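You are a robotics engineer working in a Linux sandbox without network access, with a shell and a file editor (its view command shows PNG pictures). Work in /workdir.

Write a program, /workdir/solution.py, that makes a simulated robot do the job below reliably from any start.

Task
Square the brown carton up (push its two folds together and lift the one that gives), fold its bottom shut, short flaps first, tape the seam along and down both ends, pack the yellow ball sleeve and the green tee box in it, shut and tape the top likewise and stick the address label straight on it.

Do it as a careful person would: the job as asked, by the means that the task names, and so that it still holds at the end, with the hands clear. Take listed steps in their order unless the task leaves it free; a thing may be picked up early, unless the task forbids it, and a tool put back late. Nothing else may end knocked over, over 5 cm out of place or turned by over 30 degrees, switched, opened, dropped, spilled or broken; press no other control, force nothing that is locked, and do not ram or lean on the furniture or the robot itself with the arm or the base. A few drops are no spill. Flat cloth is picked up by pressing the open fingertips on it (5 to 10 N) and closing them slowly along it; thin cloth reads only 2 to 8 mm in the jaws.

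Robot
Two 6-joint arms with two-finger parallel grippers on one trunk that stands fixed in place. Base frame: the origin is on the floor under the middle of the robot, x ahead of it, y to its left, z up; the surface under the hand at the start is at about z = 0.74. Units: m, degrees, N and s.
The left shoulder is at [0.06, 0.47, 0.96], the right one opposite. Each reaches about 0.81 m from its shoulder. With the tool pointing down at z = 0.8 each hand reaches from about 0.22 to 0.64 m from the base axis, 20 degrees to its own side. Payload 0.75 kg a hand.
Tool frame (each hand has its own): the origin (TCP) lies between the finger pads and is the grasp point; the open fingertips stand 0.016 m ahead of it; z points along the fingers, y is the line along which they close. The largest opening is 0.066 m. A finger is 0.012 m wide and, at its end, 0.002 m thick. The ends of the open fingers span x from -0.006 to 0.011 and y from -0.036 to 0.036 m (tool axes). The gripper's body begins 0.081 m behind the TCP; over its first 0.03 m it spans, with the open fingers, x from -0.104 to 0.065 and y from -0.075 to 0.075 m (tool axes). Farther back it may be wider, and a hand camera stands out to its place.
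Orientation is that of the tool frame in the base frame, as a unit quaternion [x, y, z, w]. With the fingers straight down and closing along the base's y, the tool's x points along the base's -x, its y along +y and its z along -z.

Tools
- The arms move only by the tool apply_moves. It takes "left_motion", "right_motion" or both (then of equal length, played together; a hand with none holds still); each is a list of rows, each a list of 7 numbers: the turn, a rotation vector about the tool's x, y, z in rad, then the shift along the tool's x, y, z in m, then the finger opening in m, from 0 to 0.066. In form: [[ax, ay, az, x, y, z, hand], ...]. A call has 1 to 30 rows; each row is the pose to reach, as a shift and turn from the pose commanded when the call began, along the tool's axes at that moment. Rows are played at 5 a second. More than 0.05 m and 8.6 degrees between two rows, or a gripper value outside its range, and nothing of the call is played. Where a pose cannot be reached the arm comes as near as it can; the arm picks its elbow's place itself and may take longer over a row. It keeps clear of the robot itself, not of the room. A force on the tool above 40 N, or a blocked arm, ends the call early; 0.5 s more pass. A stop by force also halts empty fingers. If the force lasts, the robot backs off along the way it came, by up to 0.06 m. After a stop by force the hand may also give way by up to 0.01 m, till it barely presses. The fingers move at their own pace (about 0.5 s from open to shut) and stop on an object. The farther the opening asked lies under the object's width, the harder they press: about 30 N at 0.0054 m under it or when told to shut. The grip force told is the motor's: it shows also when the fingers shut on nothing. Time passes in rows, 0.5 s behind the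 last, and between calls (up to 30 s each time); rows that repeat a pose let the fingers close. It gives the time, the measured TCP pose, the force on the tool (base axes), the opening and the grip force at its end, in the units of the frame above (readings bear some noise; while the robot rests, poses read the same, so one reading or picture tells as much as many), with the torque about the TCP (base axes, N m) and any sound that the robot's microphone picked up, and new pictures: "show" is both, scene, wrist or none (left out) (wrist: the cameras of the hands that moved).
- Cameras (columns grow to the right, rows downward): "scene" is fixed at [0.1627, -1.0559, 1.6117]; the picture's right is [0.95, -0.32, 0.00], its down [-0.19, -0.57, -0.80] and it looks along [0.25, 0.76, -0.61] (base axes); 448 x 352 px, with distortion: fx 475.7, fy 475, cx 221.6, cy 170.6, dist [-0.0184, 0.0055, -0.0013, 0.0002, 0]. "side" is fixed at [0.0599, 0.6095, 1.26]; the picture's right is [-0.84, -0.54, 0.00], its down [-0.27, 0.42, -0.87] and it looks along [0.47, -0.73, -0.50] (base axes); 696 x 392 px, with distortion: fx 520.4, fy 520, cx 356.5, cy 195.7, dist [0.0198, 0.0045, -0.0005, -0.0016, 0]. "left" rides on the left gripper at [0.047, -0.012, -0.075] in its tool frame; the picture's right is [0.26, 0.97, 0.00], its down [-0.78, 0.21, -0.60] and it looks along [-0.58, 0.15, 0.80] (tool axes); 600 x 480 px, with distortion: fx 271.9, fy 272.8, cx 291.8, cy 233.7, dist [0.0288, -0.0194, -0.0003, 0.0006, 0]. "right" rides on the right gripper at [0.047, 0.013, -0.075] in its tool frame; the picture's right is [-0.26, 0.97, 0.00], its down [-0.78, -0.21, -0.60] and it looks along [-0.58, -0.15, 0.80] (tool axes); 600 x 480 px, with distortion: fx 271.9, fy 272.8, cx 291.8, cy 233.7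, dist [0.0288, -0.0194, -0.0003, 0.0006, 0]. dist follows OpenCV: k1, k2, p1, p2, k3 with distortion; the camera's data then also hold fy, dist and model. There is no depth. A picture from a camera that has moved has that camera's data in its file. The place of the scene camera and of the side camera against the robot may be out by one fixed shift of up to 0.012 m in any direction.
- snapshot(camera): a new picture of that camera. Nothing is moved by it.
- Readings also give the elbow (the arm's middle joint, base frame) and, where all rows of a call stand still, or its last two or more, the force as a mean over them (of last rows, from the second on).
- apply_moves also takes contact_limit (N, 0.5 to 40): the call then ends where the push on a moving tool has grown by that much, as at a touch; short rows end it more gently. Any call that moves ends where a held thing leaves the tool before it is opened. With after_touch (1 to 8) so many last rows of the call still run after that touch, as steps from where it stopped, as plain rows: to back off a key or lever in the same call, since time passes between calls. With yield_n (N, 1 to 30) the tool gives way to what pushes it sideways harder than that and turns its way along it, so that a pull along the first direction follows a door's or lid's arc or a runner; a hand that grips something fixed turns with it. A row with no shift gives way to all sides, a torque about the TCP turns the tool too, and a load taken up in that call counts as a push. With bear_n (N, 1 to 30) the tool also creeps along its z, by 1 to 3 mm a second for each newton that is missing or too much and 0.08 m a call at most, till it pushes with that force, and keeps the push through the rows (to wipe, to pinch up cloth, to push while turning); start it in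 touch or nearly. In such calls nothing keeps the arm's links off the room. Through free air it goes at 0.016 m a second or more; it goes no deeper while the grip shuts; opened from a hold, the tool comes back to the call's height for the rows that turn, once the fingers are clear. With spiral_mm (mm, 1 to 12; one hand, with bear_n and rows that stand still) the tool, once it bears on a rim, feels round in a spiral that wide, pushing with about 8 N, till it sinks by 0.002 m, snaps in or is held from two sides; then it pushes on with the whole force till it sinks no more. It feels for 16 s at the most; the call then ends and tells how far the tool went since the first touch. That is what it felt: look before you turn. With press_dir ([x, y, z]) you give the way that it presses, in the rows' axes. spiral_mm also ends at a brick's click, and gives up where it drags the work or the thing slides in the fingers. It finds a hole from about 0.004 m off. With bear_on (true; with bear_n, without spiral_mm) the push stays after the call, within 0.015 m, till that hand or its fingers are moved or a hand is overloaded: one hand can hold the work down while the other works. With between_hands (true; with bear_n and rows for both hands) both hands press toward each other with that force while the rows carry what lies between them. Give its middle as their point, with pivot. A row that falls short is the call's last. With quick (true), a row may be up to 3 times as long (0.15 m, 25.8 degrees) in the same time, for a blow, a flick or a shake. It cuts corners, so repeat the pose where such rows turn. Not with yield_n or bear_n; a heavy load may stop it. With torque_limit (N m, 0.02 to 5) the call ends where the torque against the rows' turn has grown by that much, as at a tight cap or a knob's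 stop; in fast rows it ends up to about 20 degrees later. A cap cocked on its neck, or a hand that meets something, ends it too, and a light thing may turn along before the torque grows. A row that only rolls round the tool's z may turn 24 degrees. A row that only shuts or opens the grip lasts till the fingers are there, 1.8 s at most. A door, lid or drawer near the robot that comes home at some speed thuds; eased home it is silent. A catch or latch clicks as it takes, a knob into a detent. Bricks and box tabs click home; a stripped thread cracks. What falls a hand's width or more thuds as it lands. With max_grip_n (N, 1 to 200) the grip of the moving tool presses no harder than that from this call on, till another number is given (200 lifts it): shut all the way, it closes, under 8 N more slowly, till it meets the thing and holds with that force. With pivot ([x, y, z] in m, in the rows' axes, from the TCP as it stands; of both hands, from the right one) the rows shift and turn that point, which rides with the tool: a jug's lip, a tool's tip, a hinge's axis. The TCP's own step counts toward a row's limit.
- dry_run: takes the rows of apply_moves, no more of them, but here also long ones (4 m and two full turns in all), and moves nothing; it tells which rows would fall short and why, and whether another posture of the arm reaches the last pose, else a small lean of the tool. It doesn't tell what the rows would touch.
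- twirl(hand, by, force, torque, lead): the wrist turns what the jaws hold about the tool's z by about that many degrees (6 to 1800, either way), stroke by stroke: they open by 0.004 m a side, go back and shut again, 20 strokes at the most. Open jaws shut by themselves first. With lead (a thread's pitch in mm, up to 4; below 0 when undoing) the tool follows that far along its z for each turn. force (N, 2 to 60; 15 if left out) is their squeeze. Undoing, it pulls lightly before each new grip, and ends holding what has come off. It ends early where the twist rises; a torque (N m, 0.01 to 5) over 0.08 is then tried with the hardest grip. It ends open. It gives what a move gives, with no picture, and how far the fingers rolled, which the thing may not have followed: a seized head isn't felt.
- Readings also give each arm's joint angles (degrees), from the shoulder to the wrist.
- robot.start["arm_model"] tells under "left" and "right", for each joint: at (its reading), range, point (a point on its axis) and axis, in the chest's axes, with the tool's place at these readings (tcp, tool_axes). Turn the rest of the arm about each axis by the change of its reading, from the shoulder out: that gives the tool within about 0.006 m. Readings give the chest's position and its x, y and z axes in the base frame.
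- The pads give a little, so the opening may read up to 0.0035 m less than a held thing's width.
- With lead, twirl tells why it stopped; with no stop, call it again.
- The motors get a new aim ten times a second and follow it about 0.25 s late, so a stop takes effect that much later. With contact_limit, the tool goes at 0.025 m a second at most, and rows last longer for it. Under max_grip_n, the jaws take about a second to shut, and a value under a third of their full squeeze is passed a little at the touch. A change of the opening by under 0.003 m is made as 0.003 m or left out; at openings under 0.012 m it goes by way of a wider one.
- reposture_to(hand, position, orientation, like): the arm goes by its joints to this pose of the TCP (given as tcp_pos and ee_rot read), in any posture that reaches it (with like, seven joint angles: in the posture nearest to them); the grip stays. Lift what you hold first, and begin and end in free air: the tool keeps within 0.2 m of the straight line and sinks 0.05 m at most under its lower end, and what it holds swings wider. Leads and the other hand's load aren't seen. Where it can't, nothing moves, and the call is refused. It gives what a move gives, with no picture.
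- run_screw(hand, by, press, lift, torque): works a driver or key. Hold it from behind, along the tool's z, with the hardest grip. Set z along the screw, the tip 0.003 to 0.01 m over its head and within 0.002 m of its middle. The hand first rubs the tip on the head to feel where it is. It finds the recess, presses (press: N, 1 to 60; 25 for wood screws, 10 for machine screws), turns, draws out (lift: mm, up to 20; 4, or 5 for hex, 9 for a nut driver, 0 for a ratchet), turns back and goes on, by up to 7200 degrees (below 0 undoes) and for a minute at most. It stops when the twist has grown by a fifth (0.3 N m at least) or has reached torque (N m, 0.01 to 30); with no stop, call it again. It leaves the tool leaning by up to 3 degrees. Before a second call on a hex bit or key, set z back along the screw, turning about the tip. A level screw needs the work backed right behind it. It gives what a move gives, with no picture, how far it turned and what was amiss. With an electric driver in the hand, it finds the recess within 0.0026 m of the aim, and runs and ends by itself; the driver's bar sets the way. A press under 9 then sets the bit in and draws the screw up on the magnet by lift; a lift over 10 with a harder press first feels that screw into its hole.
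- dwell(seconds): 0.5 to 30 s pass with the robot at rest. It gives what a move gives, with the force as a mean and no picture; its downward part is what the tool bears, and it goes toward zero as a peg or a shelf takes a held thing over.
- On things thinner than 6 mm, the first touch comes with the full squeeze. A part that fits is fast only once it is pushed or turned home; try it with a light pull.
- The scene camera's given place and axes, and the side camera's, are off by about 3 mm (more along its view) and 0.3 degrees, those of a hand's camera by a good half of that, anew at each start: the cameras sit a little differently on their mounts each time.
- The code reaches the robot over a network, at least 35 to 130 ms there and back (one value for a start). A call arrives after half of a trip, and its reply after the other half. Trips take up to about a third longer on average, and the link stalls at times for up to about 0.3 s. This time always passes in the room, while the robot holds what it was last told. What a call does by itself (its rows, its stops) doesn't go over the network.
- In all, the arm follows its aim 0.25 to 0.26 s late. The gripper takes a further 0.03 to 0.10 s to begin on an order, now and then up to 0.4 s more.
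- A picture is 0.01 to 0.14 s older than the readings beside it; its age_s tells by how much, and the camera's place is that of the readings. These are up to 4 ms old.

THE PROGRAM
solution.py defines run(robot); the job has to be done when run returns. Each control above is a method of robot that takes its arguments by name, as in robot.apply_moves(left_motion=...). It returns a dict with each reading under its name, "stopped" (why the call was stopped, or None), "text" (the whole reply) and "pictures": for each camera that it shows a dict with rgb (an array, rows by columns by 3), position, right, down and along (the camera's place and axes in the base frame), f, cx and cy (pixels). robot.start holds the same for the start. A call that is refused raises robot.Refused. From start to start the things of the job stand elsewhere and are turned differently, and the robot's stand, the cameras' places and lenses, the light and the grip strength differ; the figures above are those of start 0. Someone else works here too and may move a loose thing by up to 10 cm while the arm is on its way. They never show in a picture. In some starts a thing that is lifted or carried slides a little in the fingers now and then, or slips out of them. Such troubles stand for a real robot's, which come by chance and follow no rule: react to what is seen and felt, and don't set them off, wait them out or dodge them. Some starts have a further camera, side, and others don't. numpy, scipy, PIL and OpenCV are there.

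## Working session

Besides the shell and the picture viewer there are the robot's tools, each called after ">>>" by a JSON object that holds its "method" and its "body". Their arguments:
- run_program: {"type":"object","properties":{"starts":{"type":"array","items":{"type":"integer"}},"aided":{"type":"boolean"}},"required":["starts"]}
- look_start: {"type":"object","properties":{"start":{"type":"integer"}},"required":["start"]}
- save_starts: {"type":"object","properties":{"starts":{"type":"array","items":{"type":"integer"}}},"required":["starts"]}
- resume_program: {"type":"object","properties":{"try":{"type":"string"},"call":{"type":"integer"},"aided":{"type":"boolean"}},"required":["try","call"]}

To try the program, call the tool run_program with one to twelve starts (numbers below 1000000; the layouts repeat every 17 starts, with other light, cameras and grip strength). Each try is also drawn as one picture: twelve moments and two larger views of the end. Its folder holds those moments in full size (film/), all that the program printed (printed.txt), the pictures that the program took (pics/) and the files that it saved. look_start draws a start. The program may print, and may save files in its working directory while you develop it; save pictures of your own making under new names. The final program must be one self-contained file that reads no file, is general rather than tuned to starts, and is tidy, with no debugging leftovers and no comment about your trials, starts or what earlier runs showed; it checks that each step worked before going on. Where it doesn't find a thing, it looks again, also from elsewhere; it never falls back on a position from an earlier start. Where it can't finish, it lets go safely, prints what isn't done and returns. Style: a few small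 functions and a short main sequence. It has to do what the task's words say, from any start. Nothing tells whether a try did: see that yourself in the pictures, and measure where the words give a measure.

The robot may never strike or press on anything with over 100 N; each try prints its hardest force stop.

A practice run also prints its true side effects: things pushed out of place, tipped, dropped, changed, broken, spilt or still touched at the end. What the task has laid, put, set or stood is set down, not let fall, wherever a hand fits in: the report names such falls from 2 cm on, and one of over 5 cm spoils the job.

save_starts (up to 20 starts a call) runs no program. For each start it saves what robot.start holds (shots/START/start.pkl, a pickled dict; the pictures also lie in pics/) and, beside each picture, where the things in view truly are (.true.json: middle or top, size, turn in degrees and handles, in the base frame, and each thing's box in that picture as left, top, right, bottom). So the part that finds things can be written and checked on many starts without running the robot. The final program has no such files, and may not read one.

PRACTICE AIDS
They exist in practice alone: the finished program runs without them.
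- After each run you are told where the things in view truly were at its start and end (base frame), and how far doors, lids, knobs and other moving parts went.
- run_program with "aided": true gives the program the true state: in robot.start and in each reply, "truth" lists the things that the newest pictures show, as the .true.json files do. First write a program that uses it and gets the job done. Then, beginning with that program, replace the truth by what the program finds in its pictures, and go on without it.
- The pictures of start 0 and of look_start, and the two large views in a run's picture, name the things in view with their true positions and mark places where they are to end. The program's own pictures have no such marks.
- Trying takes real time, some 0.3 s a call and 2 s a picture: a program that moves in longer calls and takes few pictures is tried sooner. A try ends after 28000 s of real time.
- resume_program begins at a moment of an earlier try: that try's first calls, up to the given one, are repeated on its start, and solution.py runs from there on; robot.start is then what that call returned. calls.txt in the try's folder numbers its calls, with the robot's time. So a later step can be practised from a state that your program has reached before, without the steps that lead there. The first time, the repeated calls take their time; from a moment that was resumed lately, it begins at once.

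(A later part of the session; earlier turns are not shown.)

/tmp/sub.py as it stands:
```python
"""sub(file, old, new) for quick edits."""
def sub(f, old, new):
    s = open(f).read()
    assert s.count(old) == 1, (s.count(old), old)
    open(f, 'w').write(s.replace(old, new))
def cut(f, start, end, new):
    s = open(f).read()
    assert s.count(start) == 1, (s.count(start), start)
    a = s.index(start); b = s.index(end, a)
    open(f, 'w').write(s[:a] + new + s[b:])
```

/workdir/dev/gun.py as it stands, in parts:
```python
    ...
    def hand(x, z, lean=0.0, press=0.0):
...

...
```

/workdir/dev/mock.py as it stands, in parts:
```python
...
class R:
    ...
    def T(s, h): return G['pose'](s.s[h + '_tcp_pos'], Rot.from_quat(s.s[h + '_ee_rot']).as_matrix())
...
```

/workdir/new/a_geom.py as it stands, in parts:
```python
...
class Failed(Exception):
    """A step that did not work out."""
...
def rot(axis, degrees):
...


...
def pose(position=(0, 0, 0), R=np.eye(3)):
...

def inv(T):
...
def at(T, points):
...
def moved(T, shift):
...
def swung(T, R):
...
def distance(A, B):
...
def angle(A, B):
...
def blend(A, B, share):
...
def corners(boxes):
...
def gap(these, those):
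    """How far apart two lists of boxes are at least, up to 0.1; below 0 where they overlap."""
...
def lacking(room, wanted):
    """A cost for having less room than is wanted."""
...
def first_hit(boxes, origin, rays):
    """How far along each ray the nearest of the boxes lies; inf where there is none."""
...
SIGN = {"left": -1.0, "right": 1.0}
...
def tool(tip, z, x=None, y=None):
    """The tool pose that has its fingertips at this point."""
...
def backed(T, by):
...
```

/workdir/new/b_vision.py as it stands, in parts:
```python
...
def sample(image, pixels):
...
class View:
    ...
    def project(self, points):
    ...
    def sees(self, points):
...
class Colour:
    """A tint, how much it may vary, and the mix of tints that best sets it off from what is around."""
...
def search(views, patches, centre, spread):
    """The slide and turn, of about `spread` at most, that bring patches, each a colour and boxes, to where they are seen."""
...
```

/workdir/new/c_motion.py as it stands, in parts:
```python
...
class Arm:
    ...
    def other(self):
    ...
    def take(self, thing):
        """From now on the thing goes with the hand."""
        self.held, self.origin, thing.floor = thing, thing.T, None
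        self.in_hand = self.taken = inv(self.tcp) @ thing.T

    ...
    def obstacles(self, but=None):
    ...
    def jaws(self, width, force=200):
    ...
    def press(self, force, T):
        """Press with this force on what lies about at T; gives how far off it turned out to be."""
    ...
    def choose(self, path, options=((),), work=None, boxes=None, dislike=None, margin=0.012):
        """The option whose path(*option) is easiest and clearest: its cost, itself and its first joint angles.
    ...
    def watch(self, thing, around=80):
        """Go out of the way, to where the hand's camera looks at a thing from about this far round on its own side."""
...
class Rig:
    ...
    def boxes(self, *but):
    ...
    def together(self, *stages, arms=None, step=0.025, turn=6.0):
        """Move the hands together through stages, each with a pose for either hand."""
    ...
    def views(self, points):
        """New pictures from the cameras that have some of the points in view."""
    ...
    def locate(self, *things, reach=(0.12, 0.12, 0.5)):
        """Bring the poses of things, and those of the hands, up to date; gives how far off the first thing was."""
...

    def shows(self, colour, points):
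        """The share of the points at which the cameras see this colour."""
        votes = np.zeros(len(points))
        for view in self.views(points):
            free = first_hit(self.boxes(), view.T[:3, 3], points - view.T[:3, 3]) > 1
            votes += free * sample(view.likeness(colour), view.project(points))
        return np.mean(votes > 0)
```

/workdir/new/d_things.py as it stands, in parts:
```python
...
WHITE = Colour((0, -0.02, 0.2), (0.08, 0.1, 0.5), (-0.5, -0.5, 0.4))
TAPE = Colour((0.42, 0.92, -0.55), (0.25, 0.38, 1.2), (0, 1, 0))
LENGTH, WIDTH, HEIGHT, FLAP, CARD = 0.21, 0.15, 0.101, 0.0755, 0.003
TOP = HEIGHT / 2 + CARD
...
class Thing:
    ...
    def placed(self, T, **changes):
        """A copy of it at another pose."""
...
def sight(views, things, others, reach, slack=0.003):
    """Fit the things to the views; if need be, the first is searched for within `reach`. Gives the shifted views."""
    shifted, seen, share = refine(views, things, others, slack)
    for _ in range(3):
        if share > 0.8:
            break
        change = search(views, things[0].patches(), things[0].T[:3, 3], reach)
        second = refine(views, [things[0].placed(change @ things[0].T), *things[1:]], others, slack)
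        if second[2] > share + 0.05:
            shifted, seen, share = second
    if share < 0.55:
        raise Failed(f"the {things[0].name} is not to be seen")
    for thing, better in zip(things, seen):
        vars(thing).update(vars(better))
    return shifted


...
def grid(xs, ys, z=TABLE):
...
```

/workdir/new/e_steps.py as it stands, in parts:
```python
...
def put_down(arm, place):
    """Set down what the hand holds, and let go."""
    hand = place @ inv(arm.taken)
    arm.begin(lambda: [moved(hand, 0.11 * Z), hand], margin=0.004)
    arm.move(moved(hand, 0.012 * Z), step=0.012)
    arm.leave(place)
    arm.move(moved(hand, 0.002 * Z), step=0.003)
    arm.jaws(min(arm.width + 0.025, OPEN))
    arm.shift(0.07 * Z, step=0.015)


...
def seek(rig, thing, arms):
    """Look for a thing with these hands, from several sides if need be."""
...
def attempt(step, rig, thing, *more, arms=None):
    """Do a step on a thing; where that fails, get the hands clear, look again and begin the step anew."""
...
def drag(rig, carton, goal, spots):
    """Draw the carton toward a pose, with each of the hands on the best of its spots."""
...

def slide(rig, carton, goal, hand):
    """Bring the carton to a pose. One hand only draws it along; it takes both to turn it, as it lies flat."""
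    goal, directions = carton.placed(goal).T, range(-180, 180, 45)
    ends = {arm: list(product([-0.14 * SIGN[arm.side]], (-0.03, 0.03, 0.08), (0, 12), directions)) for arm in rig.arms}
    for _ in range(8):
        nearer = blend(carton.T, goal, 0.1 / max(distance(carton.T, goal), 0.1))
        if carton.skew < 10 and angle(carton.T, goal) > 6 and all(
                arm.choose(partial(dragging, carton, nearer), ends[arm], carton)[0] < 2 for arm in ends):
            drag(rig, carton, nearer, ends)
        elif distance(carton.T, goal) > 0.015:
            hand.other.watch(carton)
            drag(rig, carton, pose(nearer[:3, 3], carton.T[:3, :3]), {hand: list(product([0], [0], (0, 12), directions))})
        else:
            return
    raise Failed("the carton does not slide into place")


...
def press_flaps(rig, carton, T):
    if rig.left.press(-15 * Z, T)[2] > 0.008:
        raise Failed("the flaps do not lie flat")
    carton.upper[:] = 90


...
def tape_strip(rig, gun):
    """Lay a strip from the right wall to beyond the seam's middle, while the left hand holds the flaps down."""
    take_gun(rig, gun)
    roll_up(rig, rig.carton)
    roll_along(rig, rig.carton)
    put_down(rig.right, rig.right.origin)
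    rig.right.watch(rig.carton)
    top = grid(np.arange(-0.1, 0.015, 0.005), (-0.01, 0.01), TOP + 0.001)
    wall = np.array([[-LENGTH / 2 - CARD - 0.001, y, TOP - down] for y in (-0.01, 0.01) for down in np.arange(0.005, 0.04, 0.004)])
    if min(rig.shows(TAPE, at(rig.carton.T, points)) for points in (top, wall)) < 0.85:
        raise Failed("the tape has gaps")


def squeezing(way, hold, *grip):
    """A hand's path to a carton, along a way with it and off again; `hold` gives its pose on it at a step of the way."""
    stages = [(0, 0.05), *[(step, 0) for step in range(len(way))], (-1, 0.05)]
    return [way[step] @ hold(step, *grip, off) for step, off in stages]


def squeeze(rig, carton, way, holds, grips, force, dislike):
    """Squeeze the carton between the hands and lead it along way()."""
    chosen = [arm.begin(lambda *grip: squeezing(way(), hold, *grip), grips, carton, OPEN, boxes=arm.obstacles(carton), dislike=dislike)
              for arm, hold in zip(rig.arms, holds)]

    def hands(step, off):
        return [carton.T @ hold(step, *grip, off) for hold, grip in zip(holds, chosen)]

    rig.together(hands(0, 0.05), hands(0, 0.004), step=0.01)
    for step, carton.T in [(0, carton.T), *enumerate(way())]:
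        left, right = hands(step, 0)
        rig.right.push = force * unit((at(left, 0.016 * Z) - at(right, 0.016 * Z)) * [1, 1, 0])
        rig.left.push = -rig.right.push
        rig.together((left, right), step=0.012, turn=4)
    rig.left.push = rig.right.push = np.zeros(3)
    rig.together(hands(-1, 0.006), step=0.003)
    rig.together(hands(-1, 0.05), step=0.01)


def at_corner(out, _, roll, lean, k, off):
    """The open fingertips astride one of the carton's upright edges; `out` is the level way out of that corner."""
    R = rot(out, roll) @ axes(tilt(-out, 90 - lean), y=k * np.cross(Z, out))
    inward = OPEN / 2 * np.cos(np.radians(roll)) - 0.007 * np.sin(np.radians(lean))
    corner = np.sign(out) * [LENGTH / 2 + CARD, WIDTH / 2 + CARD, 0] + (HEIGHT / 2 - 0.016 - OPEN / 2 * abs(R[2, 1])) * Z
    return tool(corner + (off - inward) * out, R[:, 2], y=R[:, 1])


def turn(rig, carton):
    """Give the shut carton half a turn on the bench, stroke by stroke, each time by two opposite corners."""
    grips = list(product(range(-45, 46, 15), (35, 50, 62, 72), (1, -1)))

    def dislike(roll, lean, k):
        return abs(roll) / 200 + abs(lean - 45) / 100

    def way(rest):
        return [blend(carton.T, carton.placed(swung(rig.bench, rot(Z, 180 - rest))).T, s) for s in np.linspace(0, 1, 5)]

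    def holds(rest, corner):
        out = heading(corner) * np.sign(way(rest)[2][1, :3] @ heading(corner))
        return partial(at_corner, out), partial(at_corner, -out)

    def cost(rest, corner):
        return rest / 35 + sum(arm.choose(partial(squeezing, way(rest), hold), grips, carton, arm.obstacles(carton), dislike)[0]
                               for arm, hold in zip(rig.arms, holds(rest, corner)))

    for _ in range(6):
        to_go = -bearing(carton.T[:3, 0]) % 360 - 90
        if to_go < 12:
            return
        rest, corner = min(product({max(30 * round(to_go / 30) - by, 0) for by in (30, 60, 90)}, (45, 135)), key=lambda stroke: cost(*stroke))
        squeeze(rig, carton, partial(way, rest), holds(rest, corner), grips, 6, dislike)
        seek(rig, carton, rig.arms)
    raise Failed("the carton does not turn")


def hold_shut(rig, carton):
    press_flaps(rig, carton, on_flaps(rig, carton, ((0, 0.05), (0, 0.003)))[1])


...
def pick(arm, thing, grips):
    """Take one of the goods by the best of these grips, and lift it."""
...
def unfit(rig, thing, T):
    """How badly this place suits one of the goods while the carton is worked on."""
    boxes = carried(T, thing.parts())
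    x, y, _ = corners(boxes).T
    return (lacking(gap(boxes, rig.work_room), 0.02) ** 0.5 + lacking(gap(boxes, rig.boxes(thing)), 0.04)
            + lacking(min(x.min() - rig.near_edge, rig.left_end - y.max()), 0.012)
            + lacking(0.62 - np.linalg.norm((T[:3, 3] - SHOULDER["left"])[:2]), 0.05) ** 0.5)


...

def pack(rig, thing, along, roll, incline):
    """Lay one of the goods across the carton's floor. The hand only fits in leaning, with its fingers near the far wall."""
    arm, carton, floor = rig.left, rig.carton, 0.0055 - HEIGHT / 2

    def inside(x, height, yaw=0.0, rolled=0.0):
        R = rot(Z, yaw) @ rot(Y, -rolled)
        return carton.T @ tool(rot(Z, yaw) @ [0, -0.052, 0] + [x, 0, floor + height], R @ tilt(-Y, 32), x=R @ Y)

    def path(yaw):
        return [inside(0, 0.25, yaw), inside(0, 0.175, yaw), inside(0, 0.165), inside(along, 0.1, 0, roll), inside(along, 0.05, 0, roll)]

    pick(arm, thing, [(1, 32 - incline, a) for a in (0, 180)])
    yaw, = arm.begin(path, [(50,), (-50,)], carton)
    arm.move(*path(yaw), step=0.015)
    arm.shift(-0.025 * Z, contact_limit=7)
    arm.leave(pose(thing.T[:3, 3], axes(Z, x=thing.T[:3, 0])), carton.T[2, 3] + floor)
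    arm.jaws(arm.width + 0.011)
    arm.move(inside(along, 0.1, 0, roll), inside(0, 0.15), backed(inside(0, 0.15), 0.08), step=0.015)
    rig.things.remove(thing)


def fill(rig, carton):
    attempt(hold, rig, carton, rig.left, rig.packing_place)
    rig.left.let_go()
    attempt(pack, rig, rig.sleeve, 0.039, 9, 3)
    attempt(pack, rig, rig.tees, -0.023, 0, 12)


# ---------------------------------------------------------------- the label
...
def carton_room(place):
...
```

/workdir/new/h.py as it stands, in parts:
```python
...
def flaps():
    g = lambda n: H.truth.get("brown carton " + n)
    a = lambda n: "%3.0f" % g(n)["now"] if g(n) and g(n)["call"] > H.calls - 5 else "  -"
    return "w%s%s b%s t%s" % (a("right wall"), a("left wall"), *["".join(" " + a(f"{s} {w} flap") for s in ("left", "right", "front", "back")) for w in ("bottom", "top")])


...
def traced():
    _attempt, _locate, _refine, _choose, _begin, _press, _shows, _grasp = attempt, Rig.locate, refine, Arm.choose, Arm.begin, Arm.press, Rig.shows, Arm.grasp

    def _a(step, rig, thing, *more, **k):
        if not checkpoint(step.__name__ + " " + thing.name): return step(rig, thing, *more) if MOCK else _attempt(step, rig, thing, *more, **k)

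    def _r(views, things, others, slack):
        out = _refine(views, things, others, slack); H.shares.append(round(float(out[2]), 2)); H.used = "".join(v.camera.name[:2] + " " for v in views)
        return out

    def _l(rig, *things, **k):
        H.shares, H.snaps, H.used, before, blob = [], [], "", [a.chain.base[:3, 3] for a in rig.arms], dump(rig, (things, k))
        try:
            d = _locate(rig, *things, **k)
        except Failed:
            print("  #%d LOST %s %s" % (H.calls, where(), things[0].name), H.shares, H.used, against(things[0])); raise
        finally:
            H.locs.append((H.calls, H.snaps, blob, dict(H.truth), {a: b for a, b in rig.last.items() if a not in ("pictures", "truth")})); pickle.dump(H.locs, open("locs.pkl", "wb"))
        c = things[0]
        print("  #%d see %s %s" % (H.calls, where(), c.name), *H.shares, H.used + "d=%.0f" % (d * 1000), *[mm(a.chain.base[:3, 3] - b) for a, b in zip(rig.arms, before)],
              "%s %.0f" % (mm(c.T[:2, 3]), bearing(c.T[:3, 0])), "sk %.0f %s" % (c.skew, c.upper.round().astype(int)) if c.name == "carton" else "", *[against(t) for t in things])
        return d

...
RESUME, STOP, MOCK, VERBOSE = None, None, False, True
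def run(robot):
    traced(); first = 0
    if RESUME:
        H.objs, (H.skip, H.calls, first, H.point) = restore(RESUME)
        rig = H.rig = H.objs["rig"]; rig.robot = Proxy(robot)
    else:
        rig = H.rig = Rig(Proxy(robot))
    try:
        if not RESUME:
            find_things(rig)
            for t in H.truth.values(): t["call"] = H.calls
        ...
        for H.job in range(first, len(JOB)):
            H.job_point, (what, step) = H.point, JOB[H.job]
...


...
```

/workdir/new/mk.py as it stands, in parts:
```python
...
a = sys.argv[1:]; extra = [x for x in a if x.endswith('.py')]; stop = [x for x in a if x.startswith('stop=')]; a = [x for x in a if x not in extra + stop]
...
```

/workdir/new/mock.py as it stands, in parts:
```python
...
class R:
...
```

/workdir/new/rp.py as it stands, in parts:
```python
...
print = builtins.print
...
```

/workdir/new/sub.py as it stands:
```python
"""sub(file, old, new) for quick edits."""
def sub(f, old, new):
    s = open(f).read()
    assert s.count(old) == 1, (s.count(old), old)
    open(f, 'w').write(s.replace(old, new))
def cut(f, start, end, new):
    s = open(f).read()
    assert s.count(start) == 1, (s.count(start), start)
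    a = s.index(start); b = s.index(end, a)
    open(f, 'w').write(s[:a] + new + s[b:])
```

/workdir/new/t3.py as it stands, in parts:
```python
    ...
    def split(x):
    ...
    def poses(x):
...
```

```bash
cd /workdir/new && python3 - <<'EOF'
from sub import *
cut('c_motion.py', '    def shows(self', '        return np.mean(votes > 0)', '''    def redder(self, points, beside):
        """The share of the points that the cameras show redder than the points beside them."""
        votes = np.zeros(len(points))
        for view in self.views(points):
            free = (first_hit(self.boxes(), view.T[:3, 3], points - view.T[:3, 3]) > 1) & view.sees(points) & view.sees(beside)
            votes += free * np.clip(np.subtract(*sample(view.tint[..., 0], view.project([points, beside]))) - 0.06, -0.06, 0.06)
''')
sub('d_things.py', 'TAPE = Colour((0.42, 0.92, -0.55), (0.25, 0.38, 1.2), (0, 1, 0))\n', '')
sub('e_steps.py', 'min(rig.shows(TAPE, at(rig.carton.T, points)) for points in (top, wall)) < 0.85', 'min(rig.redder(*at(rig.carton.T, [points, points * [1, 4.5, 1]])) for points in (top, wall)) < 0.85')
s = open('h.py').read().replace('Rig.shows', 'Rig.redder'); open('h.py', 'w').write(s)
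sub('mock.py', 'Rig.shows', 'Rig.redder')
sub('d_things.py', '''        if second[2] > share + 0.05:
            shifted, seen, share = second
''', '''        if second[2] > share + 0.05:
            shifted, seen, share = second
        elif min(share, second[2]) > 0.7:
            break
''')
sub('e_steps.py', '''    hand = place @ inv(arm.taken)
''', '''    hand = place @ pose(inv(arm.in_hand)[:3, 3], arm.taken.T)
''')
sub('c_motion.py', '''        self.in_hand = self.taken = inv(self.tcp) @ thing.T''', '''        self.in_hand = inv(self.tcp) @ thing.T
        self.taken = self.in_hand[:3, :3]''')
cut('e_steps.py', 'def slide(rig, carton, goal, hand):', '    raise Failed("the carton does not slide', '''def brushing(rig, start, end):
    """A cost for how close the carton comes to other things on its way between two poses."""
    way = [box for s in np.linspace(0.2, 1, 5) for box in rig.carton.placed(blend(start, end, s)).boxes()]
    return lacking(gap(way, rig.furniture[1:] + rig.boxes(rig.carton)), 0.025)


def next_stop(rig, start, goal):
    """Where to draw the carton next on its way to a pose, round what is in the way."""
    direct = blend(start, goal, 0.1 / max(distance(start, goal), 0.1))
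    stops = [pose(start[:3, 3] + rot(Z, a) @ (direct - start)[:3, 3], direct[:3, :3]) for a in range(-60, 61, 15)]
    return min(stops, key=lambda stop: distance(stop, goal) / 0.05 + brushing(rig, start, stop))


def slide(rig, carton, goal, hand):
    """Bring the carton to a pose. One hand only draws it along; it takes both to turn it, as it lies flat."""
    goal, directions = carton.placed(goal).T, range(-180, 180, 45)
    ends = {arm: list(product([-0.14 * SIGN[arm.side]], (-0.03, 0.03, 0.08), (0, 12), directions)) for arm in rig.arms}
    for _ in range(8):
        stop = next_stop(rig, carton.T, goal)
        if carton.skew < 10 and angle(carton.T, goal) > 6 and all(
                arm.choose(partial(dragging, carton, stop), ends[arm], carton)[0] < 1 for arm in ends):
            drag(rig, carton, stop, ends)
        elif distance(carton.T, goal) > 0.015:
            hand.other.watch(carton)
            stop = next_stop(rig, carton.T, pose(goal[:3, 3], carton.T[:3, :3]))
            drag(rig, carton, stop, {hand: list(product([0], [0], (0, 12), directions))})
        else:
            return
''')
cut('e_steps.py', 'def turn(rig, carton):', 'def hold_shut', '''def turn(rig, carton):
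    """Give the shut carton half a turn on the bench, in two strokes, each time by two opposite corners."""
    grips, goal = list(product(range(-45, 46, 15), (35, 50, 62, 72), (1, -1))), carton.placed(swung(rig.bench, rot(Z, 180))).T
    stops = [moved(swung(goal, rot(Z, -rest)), shift) for rest in (70, 90) for shift in grid((0, -0.025, -0.05), (-0.03, 0, 0.03), 0)]

    def dislike(roll, lean, k):
        return abs(roll) / 200 + abs(lean - 45) / 100

    def way(start, end):
        return [blend(start, end, s) for s in np.linspace(0, 1, 5)]

    def holds(start, end):
        out = max(map(heading, (45, 135, 225, 315)), key=lambda corner: blend(start, end, 0.5)[1, :3] @ corner)
        return partial(at_corner, out), partial(at_corner, -out)

    def cost(*stroke):
        return brushing(rig, *stroke) + sum(
            arm.choose(partial(squeezing, way(*stroke), hold), grips, carton, arm.obstacles(carton), dislike)[0]
            for arm, hold in zip(rig.arms, holds(*stroke)))

    for _ in range(4):
        if angle(carton.T, goal) < 12:
            return
        stop = goal if angle(carton.T, goal) < 110 else min(
            stops, key=lambda T: cost(carton.T, T) + cost(T, goal) + lacking(T[0, 3] - rig.near_edge - 0.04, 0.04))
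        squeeze(rig, carton, lambda: way(carton.T, stop), holds(carton.T, stop), grips, 6, dislike)
        seek(rig, carton, rig.arms)
    raise Failed("the carton does not turn")


''')
EOF
python3 mock.py 0 11 5 15 2>&1 | cut -c1-200
```

```text
--- layout 0
places [410 -70] [380 30] [380 -145] 100 [430 310] 180 [580 340] -90
   why: 7 of 56 options have postures
   why: 0.10 [-15, 72, -1] front carton -14 front label feeder -3 front furniture1 -13
   why: 0.34 [-15, 62, -1] front carton -14 front label feeder -4 front furniture1 -15
  l turn/squeeze cost 3.62 [-15, 72, -1] [  36   52   54   22   64 -109]
DONE #596 t=1018 cpu=52
--- layout 11
places [410 -40] [370 30] [380 -195] 80 [280 250] 90 [430 340] 180
  l turn/squeeze cost 1.14 [-15, 72, -1] [  33   48   62   24   62 -114]
DONE #583 t=991 cpu=55
--- layout 5
places [340 -130] [330 30] [320 -295] 90 [310 280] -90 [430 280] -45
  r square/push_folds cost 1.62 [] [ -30   18  129   38   60 -147]
DONE #590 t=1007 cpu=56
--- layout 15
  l park/pick cost 1.58 [-0.5, 30.0, 180.0, 0.02] [ 40  58  47  31  70 -84]
places [460 -50] [460 30] [420 -145] 90 [580 250] -90 [430 310] 180
  r stand_up cost 1.52 [-35, 1] [  79   15  149 -133   66   86]
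DONE #613 t=1050 cpu=51
```

```bash
cd /workdir/new && python3 - <<'EOF'
from sub import *
sub('e_steps.py', '''    return tool(corner + (off - inward) * out, R[:, 2], y=R[:, 1])''', '''    return tool(corner + (min(off, 0.015) - inward) * out + max(off - 0.015, 0) * Z, R[:, 2], y=R[:, 1])''')
sub('e_steps.py', '''    rig.together(hands(0, 0.05), hands(0, 0.004), step=0.01)''', '''    rig.together(hands(0, 0.05), hands(0, 0.015), hands(0, 0.004), step=0.01)''')
sub('e_steps.py', '''    rig.together(hands(-1, 0.006), step=0.003)
''', '''    rig.together(hands(-1, 0.015), step=0.003)
''')
sub('e_steps.py', '''    stages = [(0, 0.05), *[(step, 0) for step in range(len(way))], (-1, 0.05)]''', '''    stages = [(0, 0.05), (0, 0.015), *[(step, 0) for step in range(len(way))], (-1, 0.015), (-1, 0.05)]''')
sub('h.py', '''        if not RESUME:
            find_things''', '''        for a in rig.arms: a.taken = getattr(a, "taken", None)
        if not RESUME:
            find_things''')
sub('h.py', '''"sk %.0f %s" % (c.skew, c.upper.round().astype(int)) if c.name == "carton" else ""''', '''"sk %.0f %s" % (c.skew, str(c.upper.round().astype(int)) * bool(np.abs(c.upper).max() > 3 and c.upper.min() < 90)) if c.name == "carton" else ""''')
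sub('h.py', '''    return "w%s%s b%s t%s" % (a("right wall"), a("left wall"), *["".join(" " + a(f"{s} {w} flap") for s in ("left", "right", "front", "back")) for w in ("bottom", "top")])''',
'''    fl = {w: [a(f"{s} {w} flap").strip() for s in ("left", "right", "front", "back")] for w in ("bottom", "top")}
    return "w" + a("left wall").strip() + "".join(" %s %s" % (w[0], " ".join(v)) for w, v in fl.items() if set(v) - {"0", "-0", "1", "-1", "-", "2"})''')
EOF
python3 mock.py 0 13 2>&1 | cut -c1-200; python3 mk.py 077 11
```

```text
--- layout 0
places [410 -70] [380 30] [380 -145] 100 [430 310] 180 [580 340] -90
DONE #588 t=1005 cpu=51
--- layout 13
  l park/pick cost 1.31 [0.0, 30.0, 180.0, 0.02] [ 41  56  50  30  64 -76]
places [410 -40] [410 30] [420 -95] 90 [580 250] 0 [550 190] 180
DONE #596 t=1018 cpu=65
runs/077_start13 ['== 11 tape_strip tape gun #562 t=677 cpu=99\n']
```

>>> {"method": "resume_program", "body": {"try": "runs/077_start13", "call": 562, "aided": true}}

```text
start 13: the program ran to its end; ended at 1533 s after 751 calls; force stops 0; side effects: none; picture: runs/078_start13/film.png
truly, at the start (base frame, m): brown carton middle [0.48, -0.225, 0.742], turned -90.0 degrees; yellow ball sleeve middle [0.494, 0.112, 0.763], turned -171.0 degrees; brown carton inside top [0.435, -0.225, 0.818], turned -90.0 degrees; green tee box middle [0.455, -0.009, 0.755], turned 73.0 degrees; address label middle [0.601, 0.03, 0.815], turned -90.0 degrees; brown carton back bottom flap middle [0.391, -0.375, 0.751], turned to 0.0 degrees (shut 90.0, open 0.0); brown carton front bottom flap middle [0.391, -0.225, 0.742], turned to 0.0 degrees (shut 90.0, open 0.0); brown carton left bottom flap middle [0.395, -0.195, 0.748], turned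 to 0.0 degrees (shut 90.0, open 0.0); brown carton right bottom flap middle [0.395, -0.405, 0.744], turned to -0.0 degrees (shut 90.0, open 0.0); brown carton back wall middle [0.48, -0.375, 0.751], turned to 178.0 degrees (shut 90.0, open 0.0); brown carton left wall middle [0.48, -0.195, 0.748], turned to 2.0 degrees (shut 90.0, open 0.0); brown carton right wall middle [0.48, -0.405, 0.744], turned to 2.0 degrees (shut 90.0, open 0.0); brown carton back top flap middle [0.569, -0.375, 0.751], turned to 0.0 degrees (shut 90.0, open 0.0); brown carton left top flap middle [0.565, -0.195, 0.748], turned to 0.0 degrees (shut 90.0, open 0.0); brown carton front top flap middle [0.569, -0.225, 0.742], turned to 0.0 degrees (shut 90.0, open 0.0); brown carton right top flap middle [0.565, -0.405, 0.744], turned to -0.0 degrees (shut 90.0, open 0.0)
truly, at the end (base frame, m): brown carton middle [0.486, -0.055, 0.801], turned -97.0 degrees; address label middle [0.368, -0.036, 0.848], turned 174.0 degrees; brown carton right top flap middle [0.399, -0.113, 0.844], turned to 89.6 degrees (shut 90.0, open 0.0); brown carton left top flap middle [0.415, 0.023, 0.844], turned to 89.6 degrees (shut 90.0, open 0.0); brown carton right wall middle [0.397, -0.152, 0.797], turned to 89.9 degrees (shut 90.0, open 0.0); brown carton back top flap middle [0.368, -0.041, 0.846], turned to 88.9 degrees (shut 90.0, open 0.0); brown carton left wall middle [0.422, 0.06, 0.797], turned to 89.9 degrees (shut 90.0, open 0.0); brown carton front top flap middle [0.445, -0.05, 0.851], turned to 88.4 degrees (shut 90.0, open 0.0); brown carton back wall middle [0.333, -0.037, 0.792], turned to 90.1 degrees (shut 90.0, open 0.0); label feeder middle [0.638, 0.034, 0.777], turned -92.0 degrees
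truly, parts that move: brown carton back bottom flap turns from 90 (shut) to 0 (open) degrees: 0 at the start, -2.2 to 90.3 on the way, 86.6 at the end; brown carton front bottom flap turns from 90 (shut) to 0 (open) degrees: 0 at the start, -1.5 to 90.3 on the way, 86.4 at the end; brown carton left bottom flap turns from 90 (shut) to 0 (open) degrees: 0 at the start, -1.8 to 98.3 on the way, 89.5 at the end; brown carton right bottom flap turns from 90 (shut) to 0 (open) degrees: -0 at the start, -0.4 to 160.9 on the way, 89.4 at the end; brown carton back wall turns from 90 (shut) to 0 (open) degrees: 178 at the start, 45.6 to 178 on the way, 90.1 at the end; brown carton left wall turns from 90 (shut) to 0 (open) degrees: 2 at the start, 2 to 134.4 on the way, 89.9 at the end; brown carton right wall turns from 90 (shut) to 0 (open) degrees: 2 at the start, 2 to 134.4 on the way, 89.9 at the end; brown carton back top flap turns from 90 (shut) to 0 (open) degrees: 0 at the start, -1 to 90.3 on the way, 88.9 at the end
```

```bash
cd /workdir; cat > lg.sh <<'EOF'
#!/bin/bash
# lg.sh RUN [from-pattern]: compact log
for d in /workdir/runs/$1*; do echo "--- $(basename $d)"; sed -n "/${2:-.}/,\$p" $d/log.txt | sed -E 's/ (sc|ri|le|si)( (sc|ri|le|si))* d=/ d=/; s/ \[-?[0-2] -?[0-2] -?[0-2]\] \[-?[0-2] -?[0-2] -?[0-2]\]//; s/ +/ /g; s/-0\b/0/g; s/ carton / /' | cut -c1-${W:-190}; done
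EOF
chmod +x lg.sh; ./lg.sh 078 | grep -v "cost [-0]"
```

```text
--- 078_start13
== 11 tape_strip tape gun #563 t=678 cpu=0
 #572 see tape_strip/take_gun tape gun 0.78 0.81 d=4 [528 -629] 10 err [4 -3 0] 0 tilt 0
 #575 grasp r tape_strip/take_gun w=21.8 f=20
 #583 see tape_strip/roll_up 0.78 0.79 d=6 [-1 -1 -3] [0 0 0] [409 -35] 91 sk 90 err [5 2 0] 0 w90 b 89 89 86 85 err [3 -2 0] dir -1 -1 grip [-57 -17 -3] [ 0.62 0.02 0.78]
 #593 see tape_strip/roll_along 0.78 0.78 d=3 [410 -34] 91 sk 90 err [5 1 0] 0 w90 b 89 89 85 84 err [3 -1 1] dir -1 -1 grip [-61 -16 -4] [ 0.63 0.03 0.78]
 #596 press r tape_strip/roll_along [0 0 3] [-2. -3. -4.]
 #598 move/play heard: snap
 #602 see tape_strip/roll_along 0.8 d=1 [410 -34] 91 sk 90 err [4 1 0] 0 w90 b 90 90 86 86 err [4 -3 -1] dir -3 0 grip [-62 -16 -3] [ 0.61 0.04 0.79]
 #604 REFUSED reposture_to it found no way there; nothing moved
 #616 shows tape/tape_strip 1.00
 #621 shows tape/tape_strip 1.00
== 12 turn #624 t=749 cpu=7
 #631 see turn/squeeze 0.89 d=2 [410 -33] 91 sk 90 err [6 0 0] -1 w90 b 90 90 86 86
 #639 see turn/squeeze 0.89 d=1 [410 -34] 91 sk 90 err [6 0 0] -1 w90 b 90 90 86 86
 #659 see tape/turn 0.91 d=7 [384 -64] -161 sk 90 err [3 1 0] -1 w90 b 90 90 86 86
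 #665 see turn/squeeze 0.89 d=2 [385 -65] -160 sk 90 err [4 0 0] 0 w90 b 90 90 86 86
 #672 see turn/squeeze 0.91 d=1 [384 -64] -161 sk 90 err [4 0 0] -1 w90 b 90 90 86 86
 #690 see tape/turn 0.94 d=3 [409 -38] -90 sk 90 err [5 0 0] 0 w90 b 90 90 86 86
== 13 hold_shut #691 t=826 cpu=26
 #697 see hold_shut/on_flaps 0.9 d=1 [409 -38] 90 sk 90 err [4 0 0] 0 w90 b 90 90 86 86
 #700 press l hold_shut/press_flaps [0 0 5] [ 1. -1. 6.]
== 14 tape_strip tape gun #701 t=835 cpu=27
 #707 see tape_strip/take_gun tape gun 0.79 0.73 d=5 [527 -627] 9 err [6 -3 0] -1 tilt 0
 #710 grasp r tape_strip/take_gun w=21.8 f=20
 #718 see tape_strip/roll_up 0.79 0.73 d=2 [408 -37] 90 sk 90 err [3 0 -1] 0 w90 b 90 90 86 86 err [2 -3 0] dir 0 0 grip [-57 -17 -2] [ 0.64 0.01 0.77]
 #727 see tape_strip/roll_along 0.79 0.8 d=2 [409 -35] 90 sk 90 err [4 0 0] 0 w90 b 90 90 86 86 err [3 -3 1] dir -1 -1 grip [-59 -18 -2] [ 0.62 0.02 0.78]
 #730 press r tape_strip/roll_along [0 0 4] [ 0. -2. -3.]
 #732 move/play heard: snap
 #736 see tape_strip/roll_along 0.81 d=0 [409 -35] 90 sk 90 err [4 0 0] 0 w90 b 90 90 86 86 err [4 -4 -1] dir -2 -1 grip [-61 -18 -2] [ 0.62 0.02 0.78]
 #749 shows tape/tape_strip 1.00
 #754 shows tape/tape_strip 1.00
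== 15 flip #756 t=899 cpu=32
 #764 see flip/squeeze 0.88 d=3 [409 -34] 91 sk 90 err [5 -1 0] 0 w90 b 90 90 86 86
 #775 see flip/squeeze 0.86 d=1 [409 -34] 91 sk 90 err [4 -1 0] 0 w90 b 90 90 86 86
 #801 see flip 0.76 0.83 d=14 [401 -38] 90 sk 90 [ 0 -2 -4 1] err [3 0 2] 0 w90 b 90 90 86 86
== 16 pack it #802 t=961 cpu=38
== 17 hold #803 t=962 cpu=38
 #810 see fill/hold 0.83 d=2 [403 -38] 90 sk 90 [ 0 -3 -5 2] err [4 0 2] 0 w90 b 90 90 86 86
 #813 grasp l fill/hold w=2.5 f=20
== 18 pack ball sleeve #817 t=977 cpu=39
 #826 see pack/pick ball sleeve 0.99 d=1 [580 251] -180 err [6 0 0] -1 tilt 0
 #829 grasp l pack/pick w=45.0 f=14
 #830 REFUSED reposture_to it found no way there; nothing moved
 #832 REFUSED reposture_to it found no way there; nothing moved
 #839 see fill/pack 0.9 d=2 [412 29] 90 sk 90 [ 1 -3 -5 3] err [4 0 2] 0 w90 b - 90 86 86
 l fill/pack cost 1.66 [-50] [51 30 61 0 59 -3]
 #842 STOP fill/pack stopped in row 2 (left hand): the force on the tool changed by as much as was asked; the commanded pose now li
== 19 pack tee box #845 t=1011 cpu=40
 why: 1 of 2 options have postures
 why: 0.08 [1, 20, 0] body -4 front tee box 8 front furniture0 11
 why: 1.14 [1, 20, 0] body -4 front tee box 8 front furniture0 11
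 #853 see pack/pick tee box 0.99 d=1 [549 163] -1 err [8 0 0] -1 tilt 0
 l pack/pick cost 4.17 [1, 20, 0] [ 34 47 63 -13 57 36]
 #856 grasp l pack/pick w=48.6 f=13
 #865 see fill/pack 0.88 d=3 [411 29] 90 sk 90 [ 3 -3 -5 4] err [3 0 2] 0 w90 b - - 86 -
== 20 shut its top #871 t=1042 cpu=41
== 21 shut_right #872 t=1044 cpu=41
 #881 see shut_right/hold 0.93 d=12 [415 31] 89 sk 90 [ 0 -4 -1 3] err [6 3 -1] -1 w90 b 89 90 86 -
 #884 grasp l shut_right/hold w=2.5 f=20
 #893 see shut_right/push_short 0.93 d=6 [413 -38] 91 sk 90 [-1 -4 -2 3] err [5 0 -2] 0 w90 b 89 89 86 -
== 22 shut_left #909 t=1094 cpu=44
 #918 see shut_left/hold 0.95 d=3 [414 -41] 91 sk 90 [-2 90 -2 4] err [6 0 -1] 0 w90 b 89 - 86 - t 86 -1 0 1
 #921 grasp r shut_left/hold w=2.5 f=20
 #933 see shut_left/push_short 0.91 d=5 [414 -40] 91 sk 90 [-3 90 -7 6] err [5 0 1] 0 w90 b 89 - 86 86 t 86 -1 0 1
 #947 see shut_left/bend_long 0.88 d=5 [417 -42] 90 sk 90 [90 90 -8 11] err [5 0 2] 1 w90 b 89 - 86 86 t 86 96 1 1
 #950 grasp r shut_left/bend_long w=2.9 f=20
== 23 shut_long #957 t=1152 cpu=47
 #963 see shut_long/bend_long 0.85 d=4 [0 0 1] [0 0 -3] [415 -45] 90 sk 90 [90 90 -5 28] err [4 0 2] 0 w90 b 89 - 86 86 t 86 84 1 29
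 #966 grasp r shut_long/bend_long w=2.5 f=20
 #975 see shut_long/on_flaps 0.87 d=10 [415 -44] 89 sk 90 [90 90 59 27] err [4 -2 -2] 0 w90 b 89 - 86 86 t 88 88 60 29
 #982 press l shut_long/press_flaps [0 0 8] [ 2. -3. 7.]
== 24 tape its top #983 t=1181 cpu=49
== 25 tape_strip tape gun #984 t=1182 cpu=49
 #994 see tape_strip/take_gun tape gun 0.81 d=4 [525 -625] 8 err [4 -3 0] -1 tilt 0
 #997 grasp r tape_strip/take_gun w=21.8 f=21
 #1004 see tape_strip/roll_up 0.81 d=7 [-3 0 -2] [0 0 0] [411 -39] 89 sk 90 err [6 0 -1] 0 w90 b - - 86 - t 90 90 86 88 err [4 -3 -2] dir -1 0 grip [-58 -18 -1] [ 0.63 0.01 0.77]
 #1014 see tape_strip/roll_along 0.79 0.79 d=1 [411 -39] 89 sk 90 err [5 0 -1] 0 w90 b - - 86 - t 90 90 86 88 err [3 -3 -1] dir 1 -1 grip [-62 -19 -3] [ 0.65 0.01 0.76]
 #1017 press r tape_strip/roll_along [0 0 2] [-1. -3. -1.]
 #1019 move/play heard: snap
 #1023 see tape_strip/roll_along 0.86 d=1 [411 -39] 89 sk 91 err [4 -1 -2] 0 w90 b - - 86 - t 90 90 88 89 err [3 -3 -3] dir -2 -1 grip [-64 -19 -2] [ 0.63 0.02 0.78]
 #1036 shows tape/tape_strip 1.00
 #1041 shows tape/tape_strip 1.00
== 26 turn #1044 t=1250 cpu=54
 #1051 see turn/squeeze 0.86 d=6 [1 0 -3] [1 1 -2] [416 -40] 89 sk 90 err [4 -1 -8] 0 w90 b - - 86 - t 90 90 88 89
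 #1060 see turn/squeeze 0.89 d=3 [0 -1 -3] [1 1 2] [416 -41] 89 sk 91 err [5 -4 -8] 0 w90 b - - 86 - t 90 90 88 89
 #1080 see tape/turn 0.96 d=6 [0 1 -3] [-1 1 -2] [386 -68] -161 sk 90 err [5 -1 -8] 0 w90 b - - 86 86 t 90 90 88 89
 #1086 see turn/squeeze 0.93 d=1 [-1 1 -5] [1 0 0] [385 -67] -161 sk 90 err [4 -1 -8] 0 w90 b - - - 86 t 90 90 88 89
 #1093 see turn/squeeze 0.93 d=1 [386 -68] -161 sk 90 err [5 -1 -8] 0 w90 b - - 86 86 t 90 90 88 89
 #1110 see tape/turn 0.93 d=8 [-1 0 -1] [0 1 -3] [408 -37] -92 sk 90 err [4 0 -8] 0 w90 b - - 86 86 t 90 90 88 89
== 27 hold_shut #1111 t=1325 cpu=70
 #1117 see hold_shut/on_flaps 0.91 d=1 [-2 0 -6] [1 0 -1] [409 -38] 88 sk 90 err [4 0 -8] 0 w90 t 90 90 88 89
 #1120 press l hold_shut/press_flaps [0 0 3] [ 3. -2. 8.]
== 28 tape_strip tape gun #1121 t=1334 cpu=71
 #1127 see tape_strip/take_gun tape gun 0.76 0.75 d=7 [520 -627] 7 err [5 -2 0] -1 tilt 0
 #1130 grasp r tape_strip/take_gun w=22.0 f=20
 #1137 see tape_strip/roll_up 0.78 0.78 d=3 [411 -37] 88 sk 90 err [3 1 -4] 0 w90 b - - - 86 t 90 90 88 89 err [1 -2 -1] dir 0 -1 grip [-58 -18 -3] [ 0.63 0.01 0.78]
 #1147 see tape_strip/roll_along 0.75 0.75 d=2 [411 -36] 88 sk 91 err [4 1 -4] 0 w90 b - - - 86 t 90 90 88 89 err [2 -2 -2] dir 1 0 grip [-61 -20 -2] [ 0.65 0. 0.76]
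 #1150 press r tape_strip/roll_along [0 0 4] [-2. -3. -1.]
 #1152 move/play heard: snap
 #1156 see tape_strip/roll_along 0.85 d=1 [411 -36] 88 sk 91 err [4 1 -4] 0 w90 b - - - 86 t 90 90 88 89 err [2 -3 -4] dir 0 -1 grip [-62 -20 0] [ 0.63 0. 0.78]
 #1169 shows tape/tape_strip 1.00
 #1174 shows tape/tape_strip 1.00
== 29 stick the label on #1176 t=1398 cpu=77
== 30 stick_label label feeder #1177 t=1399 cpu=77
 #1185 see slide/drag 0.91 d=3 [409 -37] 88 sk 91 err [4 0 -8] 0 w90 b - - - 87 t 90 90 88 89
 #1188 press r slide/drag [0 0 4] [2. 1. 2.]
 #1195 see slide/drag 0.95 d=18 [402 -128] 86 sk 90 err [4 -2 -8] 0 w90 b - - - 87 t 90 90 88 89
 #1202 see slide/drag 0.95 d=1 [403 -128] 86 sk 90 err [4 -2 -8] 0 w90 b - - - 87 t 90 90 88 89
 #1205 press r slide/drag [0 0 4] [-1. -2. 2.]
 #1212 see slide/drag 0.94 d=18 [400 -149] 85 sk 90 err [3 -2 -8] 0 w90 b - - - 87 t 90 90 88 89
 #1221 see stick_label/peel label feeder 0.86 d=7 [607 34] -2 err [5 -1 0] 0 tilt 0
 #1224 grasp l stick_label/peel w=0.2 f=20
 #1225 REFUSED reposture_to it found no way there; nothing moved
 #1234 see slide/drag 0.94 d=1 [401 -149] 85 sk 90 err [4 -2 -8] 0 w90 b - - - 87 t 90 90 88 89
 #1237 press r slide/drag [0 0 3] [ 1. 0. 1.]
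 #1244 see slide/drag 0.85 d=7 [-3 0 -1] [2 0 -4] [412 -56] 84 sk 90 err [4 0 -7] 0 w90 b 90 - - 87 t 90 90 88 89
 #1251 see slide/drag 0.9 d=2 [-2 1 0] [0 0 -4] [412 -57] 85 sk 90 err [4 0 -7] 1 w90 b 90 - - - t 90 90 88 89
 #1254 press r slide/drag [0 0 2] [-2. -1. 5.]
 #1261 see slide/drag 0.91 d=8 [413 -46] 83 sk 90 err [3 0 -7] 0 w90 t 90 90 88 89
 #1268 see stick_label/lay 0.91 d=0 [413 -46] 83 sk 90 err [3 0 -7] 0 w90 t 90 90 88 89
 #1275 see stick_label/lay label 0.83 d=14 [373 -47] -97 err [5 -9 4] -1 tilt 31 err [3 1 -7] 0 w90 t 90 90 88 89
 #1280 press r stick_label/press_on [0 0 4] [0. 1. 0.]
 #1305 see label_carton label 0.95 d=6 [375 -35] -97 err [7 1 -1] -1 tilt 4 err [3 0 -7] 0 w90 t 90 90 88 89
DONE #1305 t=1532 cpu=90
end w90 t 90 90 88 89
```

View /workdir/runs/078_start13/film.png

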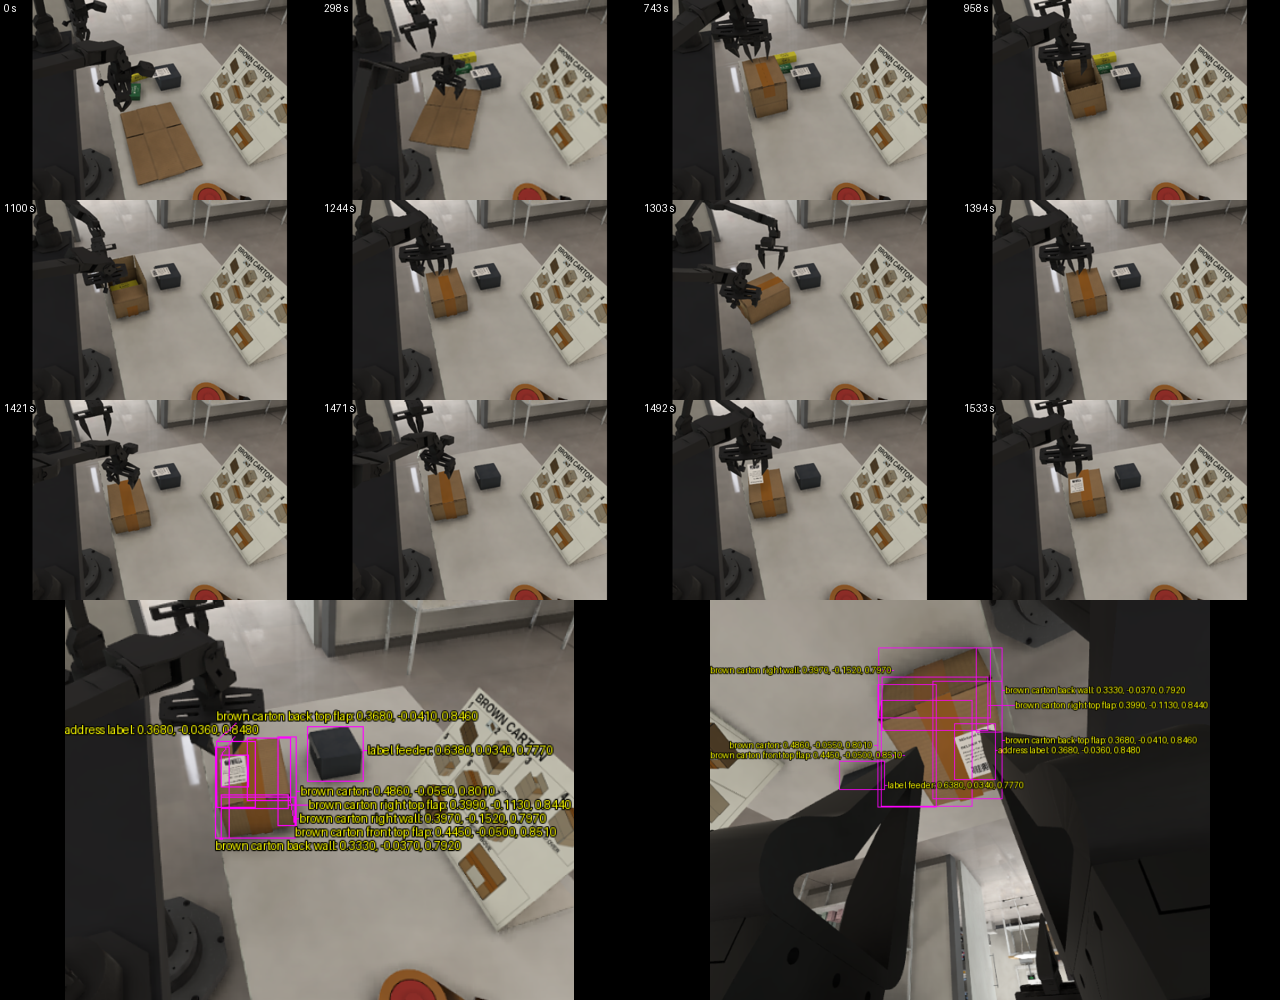

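```bash
cd /workdir/new && python3 - <<'EOF'
from sub import *
sub('e_steps.py', '''    if rig.left.press(-15 * Z, T)[2] > 0.008:
        raise Failed("the flaps do not lie flat")
''', '''    rig.left.press(-12 * Z, T)
    rig.left.jaws(0.036)
    if rig.left.press(-16 * Z, T)[2] > 0.012:
        raise Failed("the flaps do not lie flat")
''')
sub('e_steps.py', '''    return (lacking(gap(boxes, rig.work_room), 0.02) ** 0.5 + lacking(gap(boxes, rig.boxes(thing)), 0.04)
''', '''    return (lacking(gap(boxes, rig.work_room), 0.02) ** 0.5 + lacking(gap(boxes, rig.boxes(thing)), 0.04)
            + lacking(gap(boxes, carton_room(rig.packing_place)), 0.08)
''')
sub('e_steps.py', '''    pick(arm, thing, [(1, 32 - incline, a) for a in (0, 180)])
''', '''    if is_in(carton, thing):
        return
    pick(arm, thing, [(1, 32 - incline, a) for a in (0, 180)])
''')
sub('e_steps.py', '''backed(inside(0, 0.15), 0.08), step=0.015)
    rig.things.remove(thing)
''', '''backed(inside(0, 0.15), 0.08), step=0.015)
    rig.locate(thing, carton, reach=(0.04, 0.03, 0.4))
    if not is_in(carton, thing):
        raise Failed(f"the {thing.name} is not in the carton")
''')
sub('e_steps.py', '''def pack(rig, thing''', '''def is_in(carton, thing):
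    return np.all(np.abs(at(inv(carton.T), thing.T[:3, 3])) < np.array([LENGTH, WIDTH, HEIGHT]) / 2)


def pack(rig, thing''')
sub('e_steps.py', '''    attempt(pack, rig, rig.tees, -0.023, 0, 12)
''', '''    attempt(pack, rig, rig.tees, -0.023, 0, 12)
    rig.things = [carton, rig.feeder, rig.gun]
''')
EOF
cat > ../sm.sh <<'EOF'
#!/bin/bash
# sm.sh RUN: only the notable lines
for d in /workdir/runs/$1*; do echo "--- $(basename $d)"; python3 - $d <<'PY'
import sys, re
point = ''
for l in open(sys.argv[1] + '/log.txt'):
    l = re.sub(r' +', ' ', l.rstrip()); l = re.sub(r' (sc|ri|le|si)( (sc|ri|le|si))* d=', ' d=', l); l = re.sub(r'-0\b(?!\.)', '0', l)
    if l.startswith('=='): point = l; continue
    show = not re.match(r' (#\d+|[lr] |why|carton|ball|tee|label|tape)|edges|places', l) or re.search('STOP|LOST|out of reach', l) and 'fill/pack' not in l or 'heard' in l and 'snap' not in l
    if m := re.search(r' cost (\S+)', l): show = float(m[1]) > (2 if 'fill/pack' in l else 1.6)
    if m := re.search(r' shows \S+ (\S+)', l): show = float(m[1]) < 0.95
    if m := re.search(r' press .*?\[(\S+) (\S+) (\S+)\]', l): show = abs(float(m[3])) > 8
    if ' see ' in l:
        shares = [float(x) for x in re.findall(r' ([01]\.\d+)', l.split(' d=')[0])]; d = float(re.search(r' d=(\d+)', l)[1])
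        e = re.search(r'err \[(\S+) (\S+) (\S+)\] (-?\d+)?', l)
        show = max(shares) < 0.7 or d > 35 and 'drag' not in l or e and (max(abs(float(x)) for x in e.groups()[:3]) > 10 or abs(float(e[4] or 0)) > 3) or 'label_carton' in l
    if show:
        if point: print(point); point = ''
        print(l[:170])
PY
done
EOF
chmod +x ../sm.sh; python3 mock.py 13 16 2>&1 | cut -c1-200; python3 mk.py
```

```text
--- layout 13
  l park/pick cost 1.31 [0.0, 30.0, 180.0, 0.02] [ 41  56  50  30  64 -76]
places [410 -40] [410 30] [420 -95] 90 [580 250] 0 [580 310] 180
   why: 1 of 2 options have postures
   why: 0.03 [1, 29, 0] front ball sleeve 10 front tee box -4
   why: 0.40 [1, 29, 0] front ball sleeve 10 front tee box -4
  l pack/pick cost 4.30 [1, 29, 0] [ 25  42  73 -19  40  37]
DONE #608 t=1030 cpu=62
--- layout 16
places [400 -40] [400 30] [420 -120] 100 [550 250] 0 [550 160] 90
   why: 1 of 2 options have postures
   why: 0.31 [1, 20, 180] body carton 0 front tee box 8 front furniture0 11
   why: 0.60 [1, 20, 180] body carton 0 front tee box 8 front furniture0 11
  l pack/pick cost 2.91 [1, 20, 180] [ 29  51  55  19  65 -68]
DONE #625 t=1062 cpu=59
```

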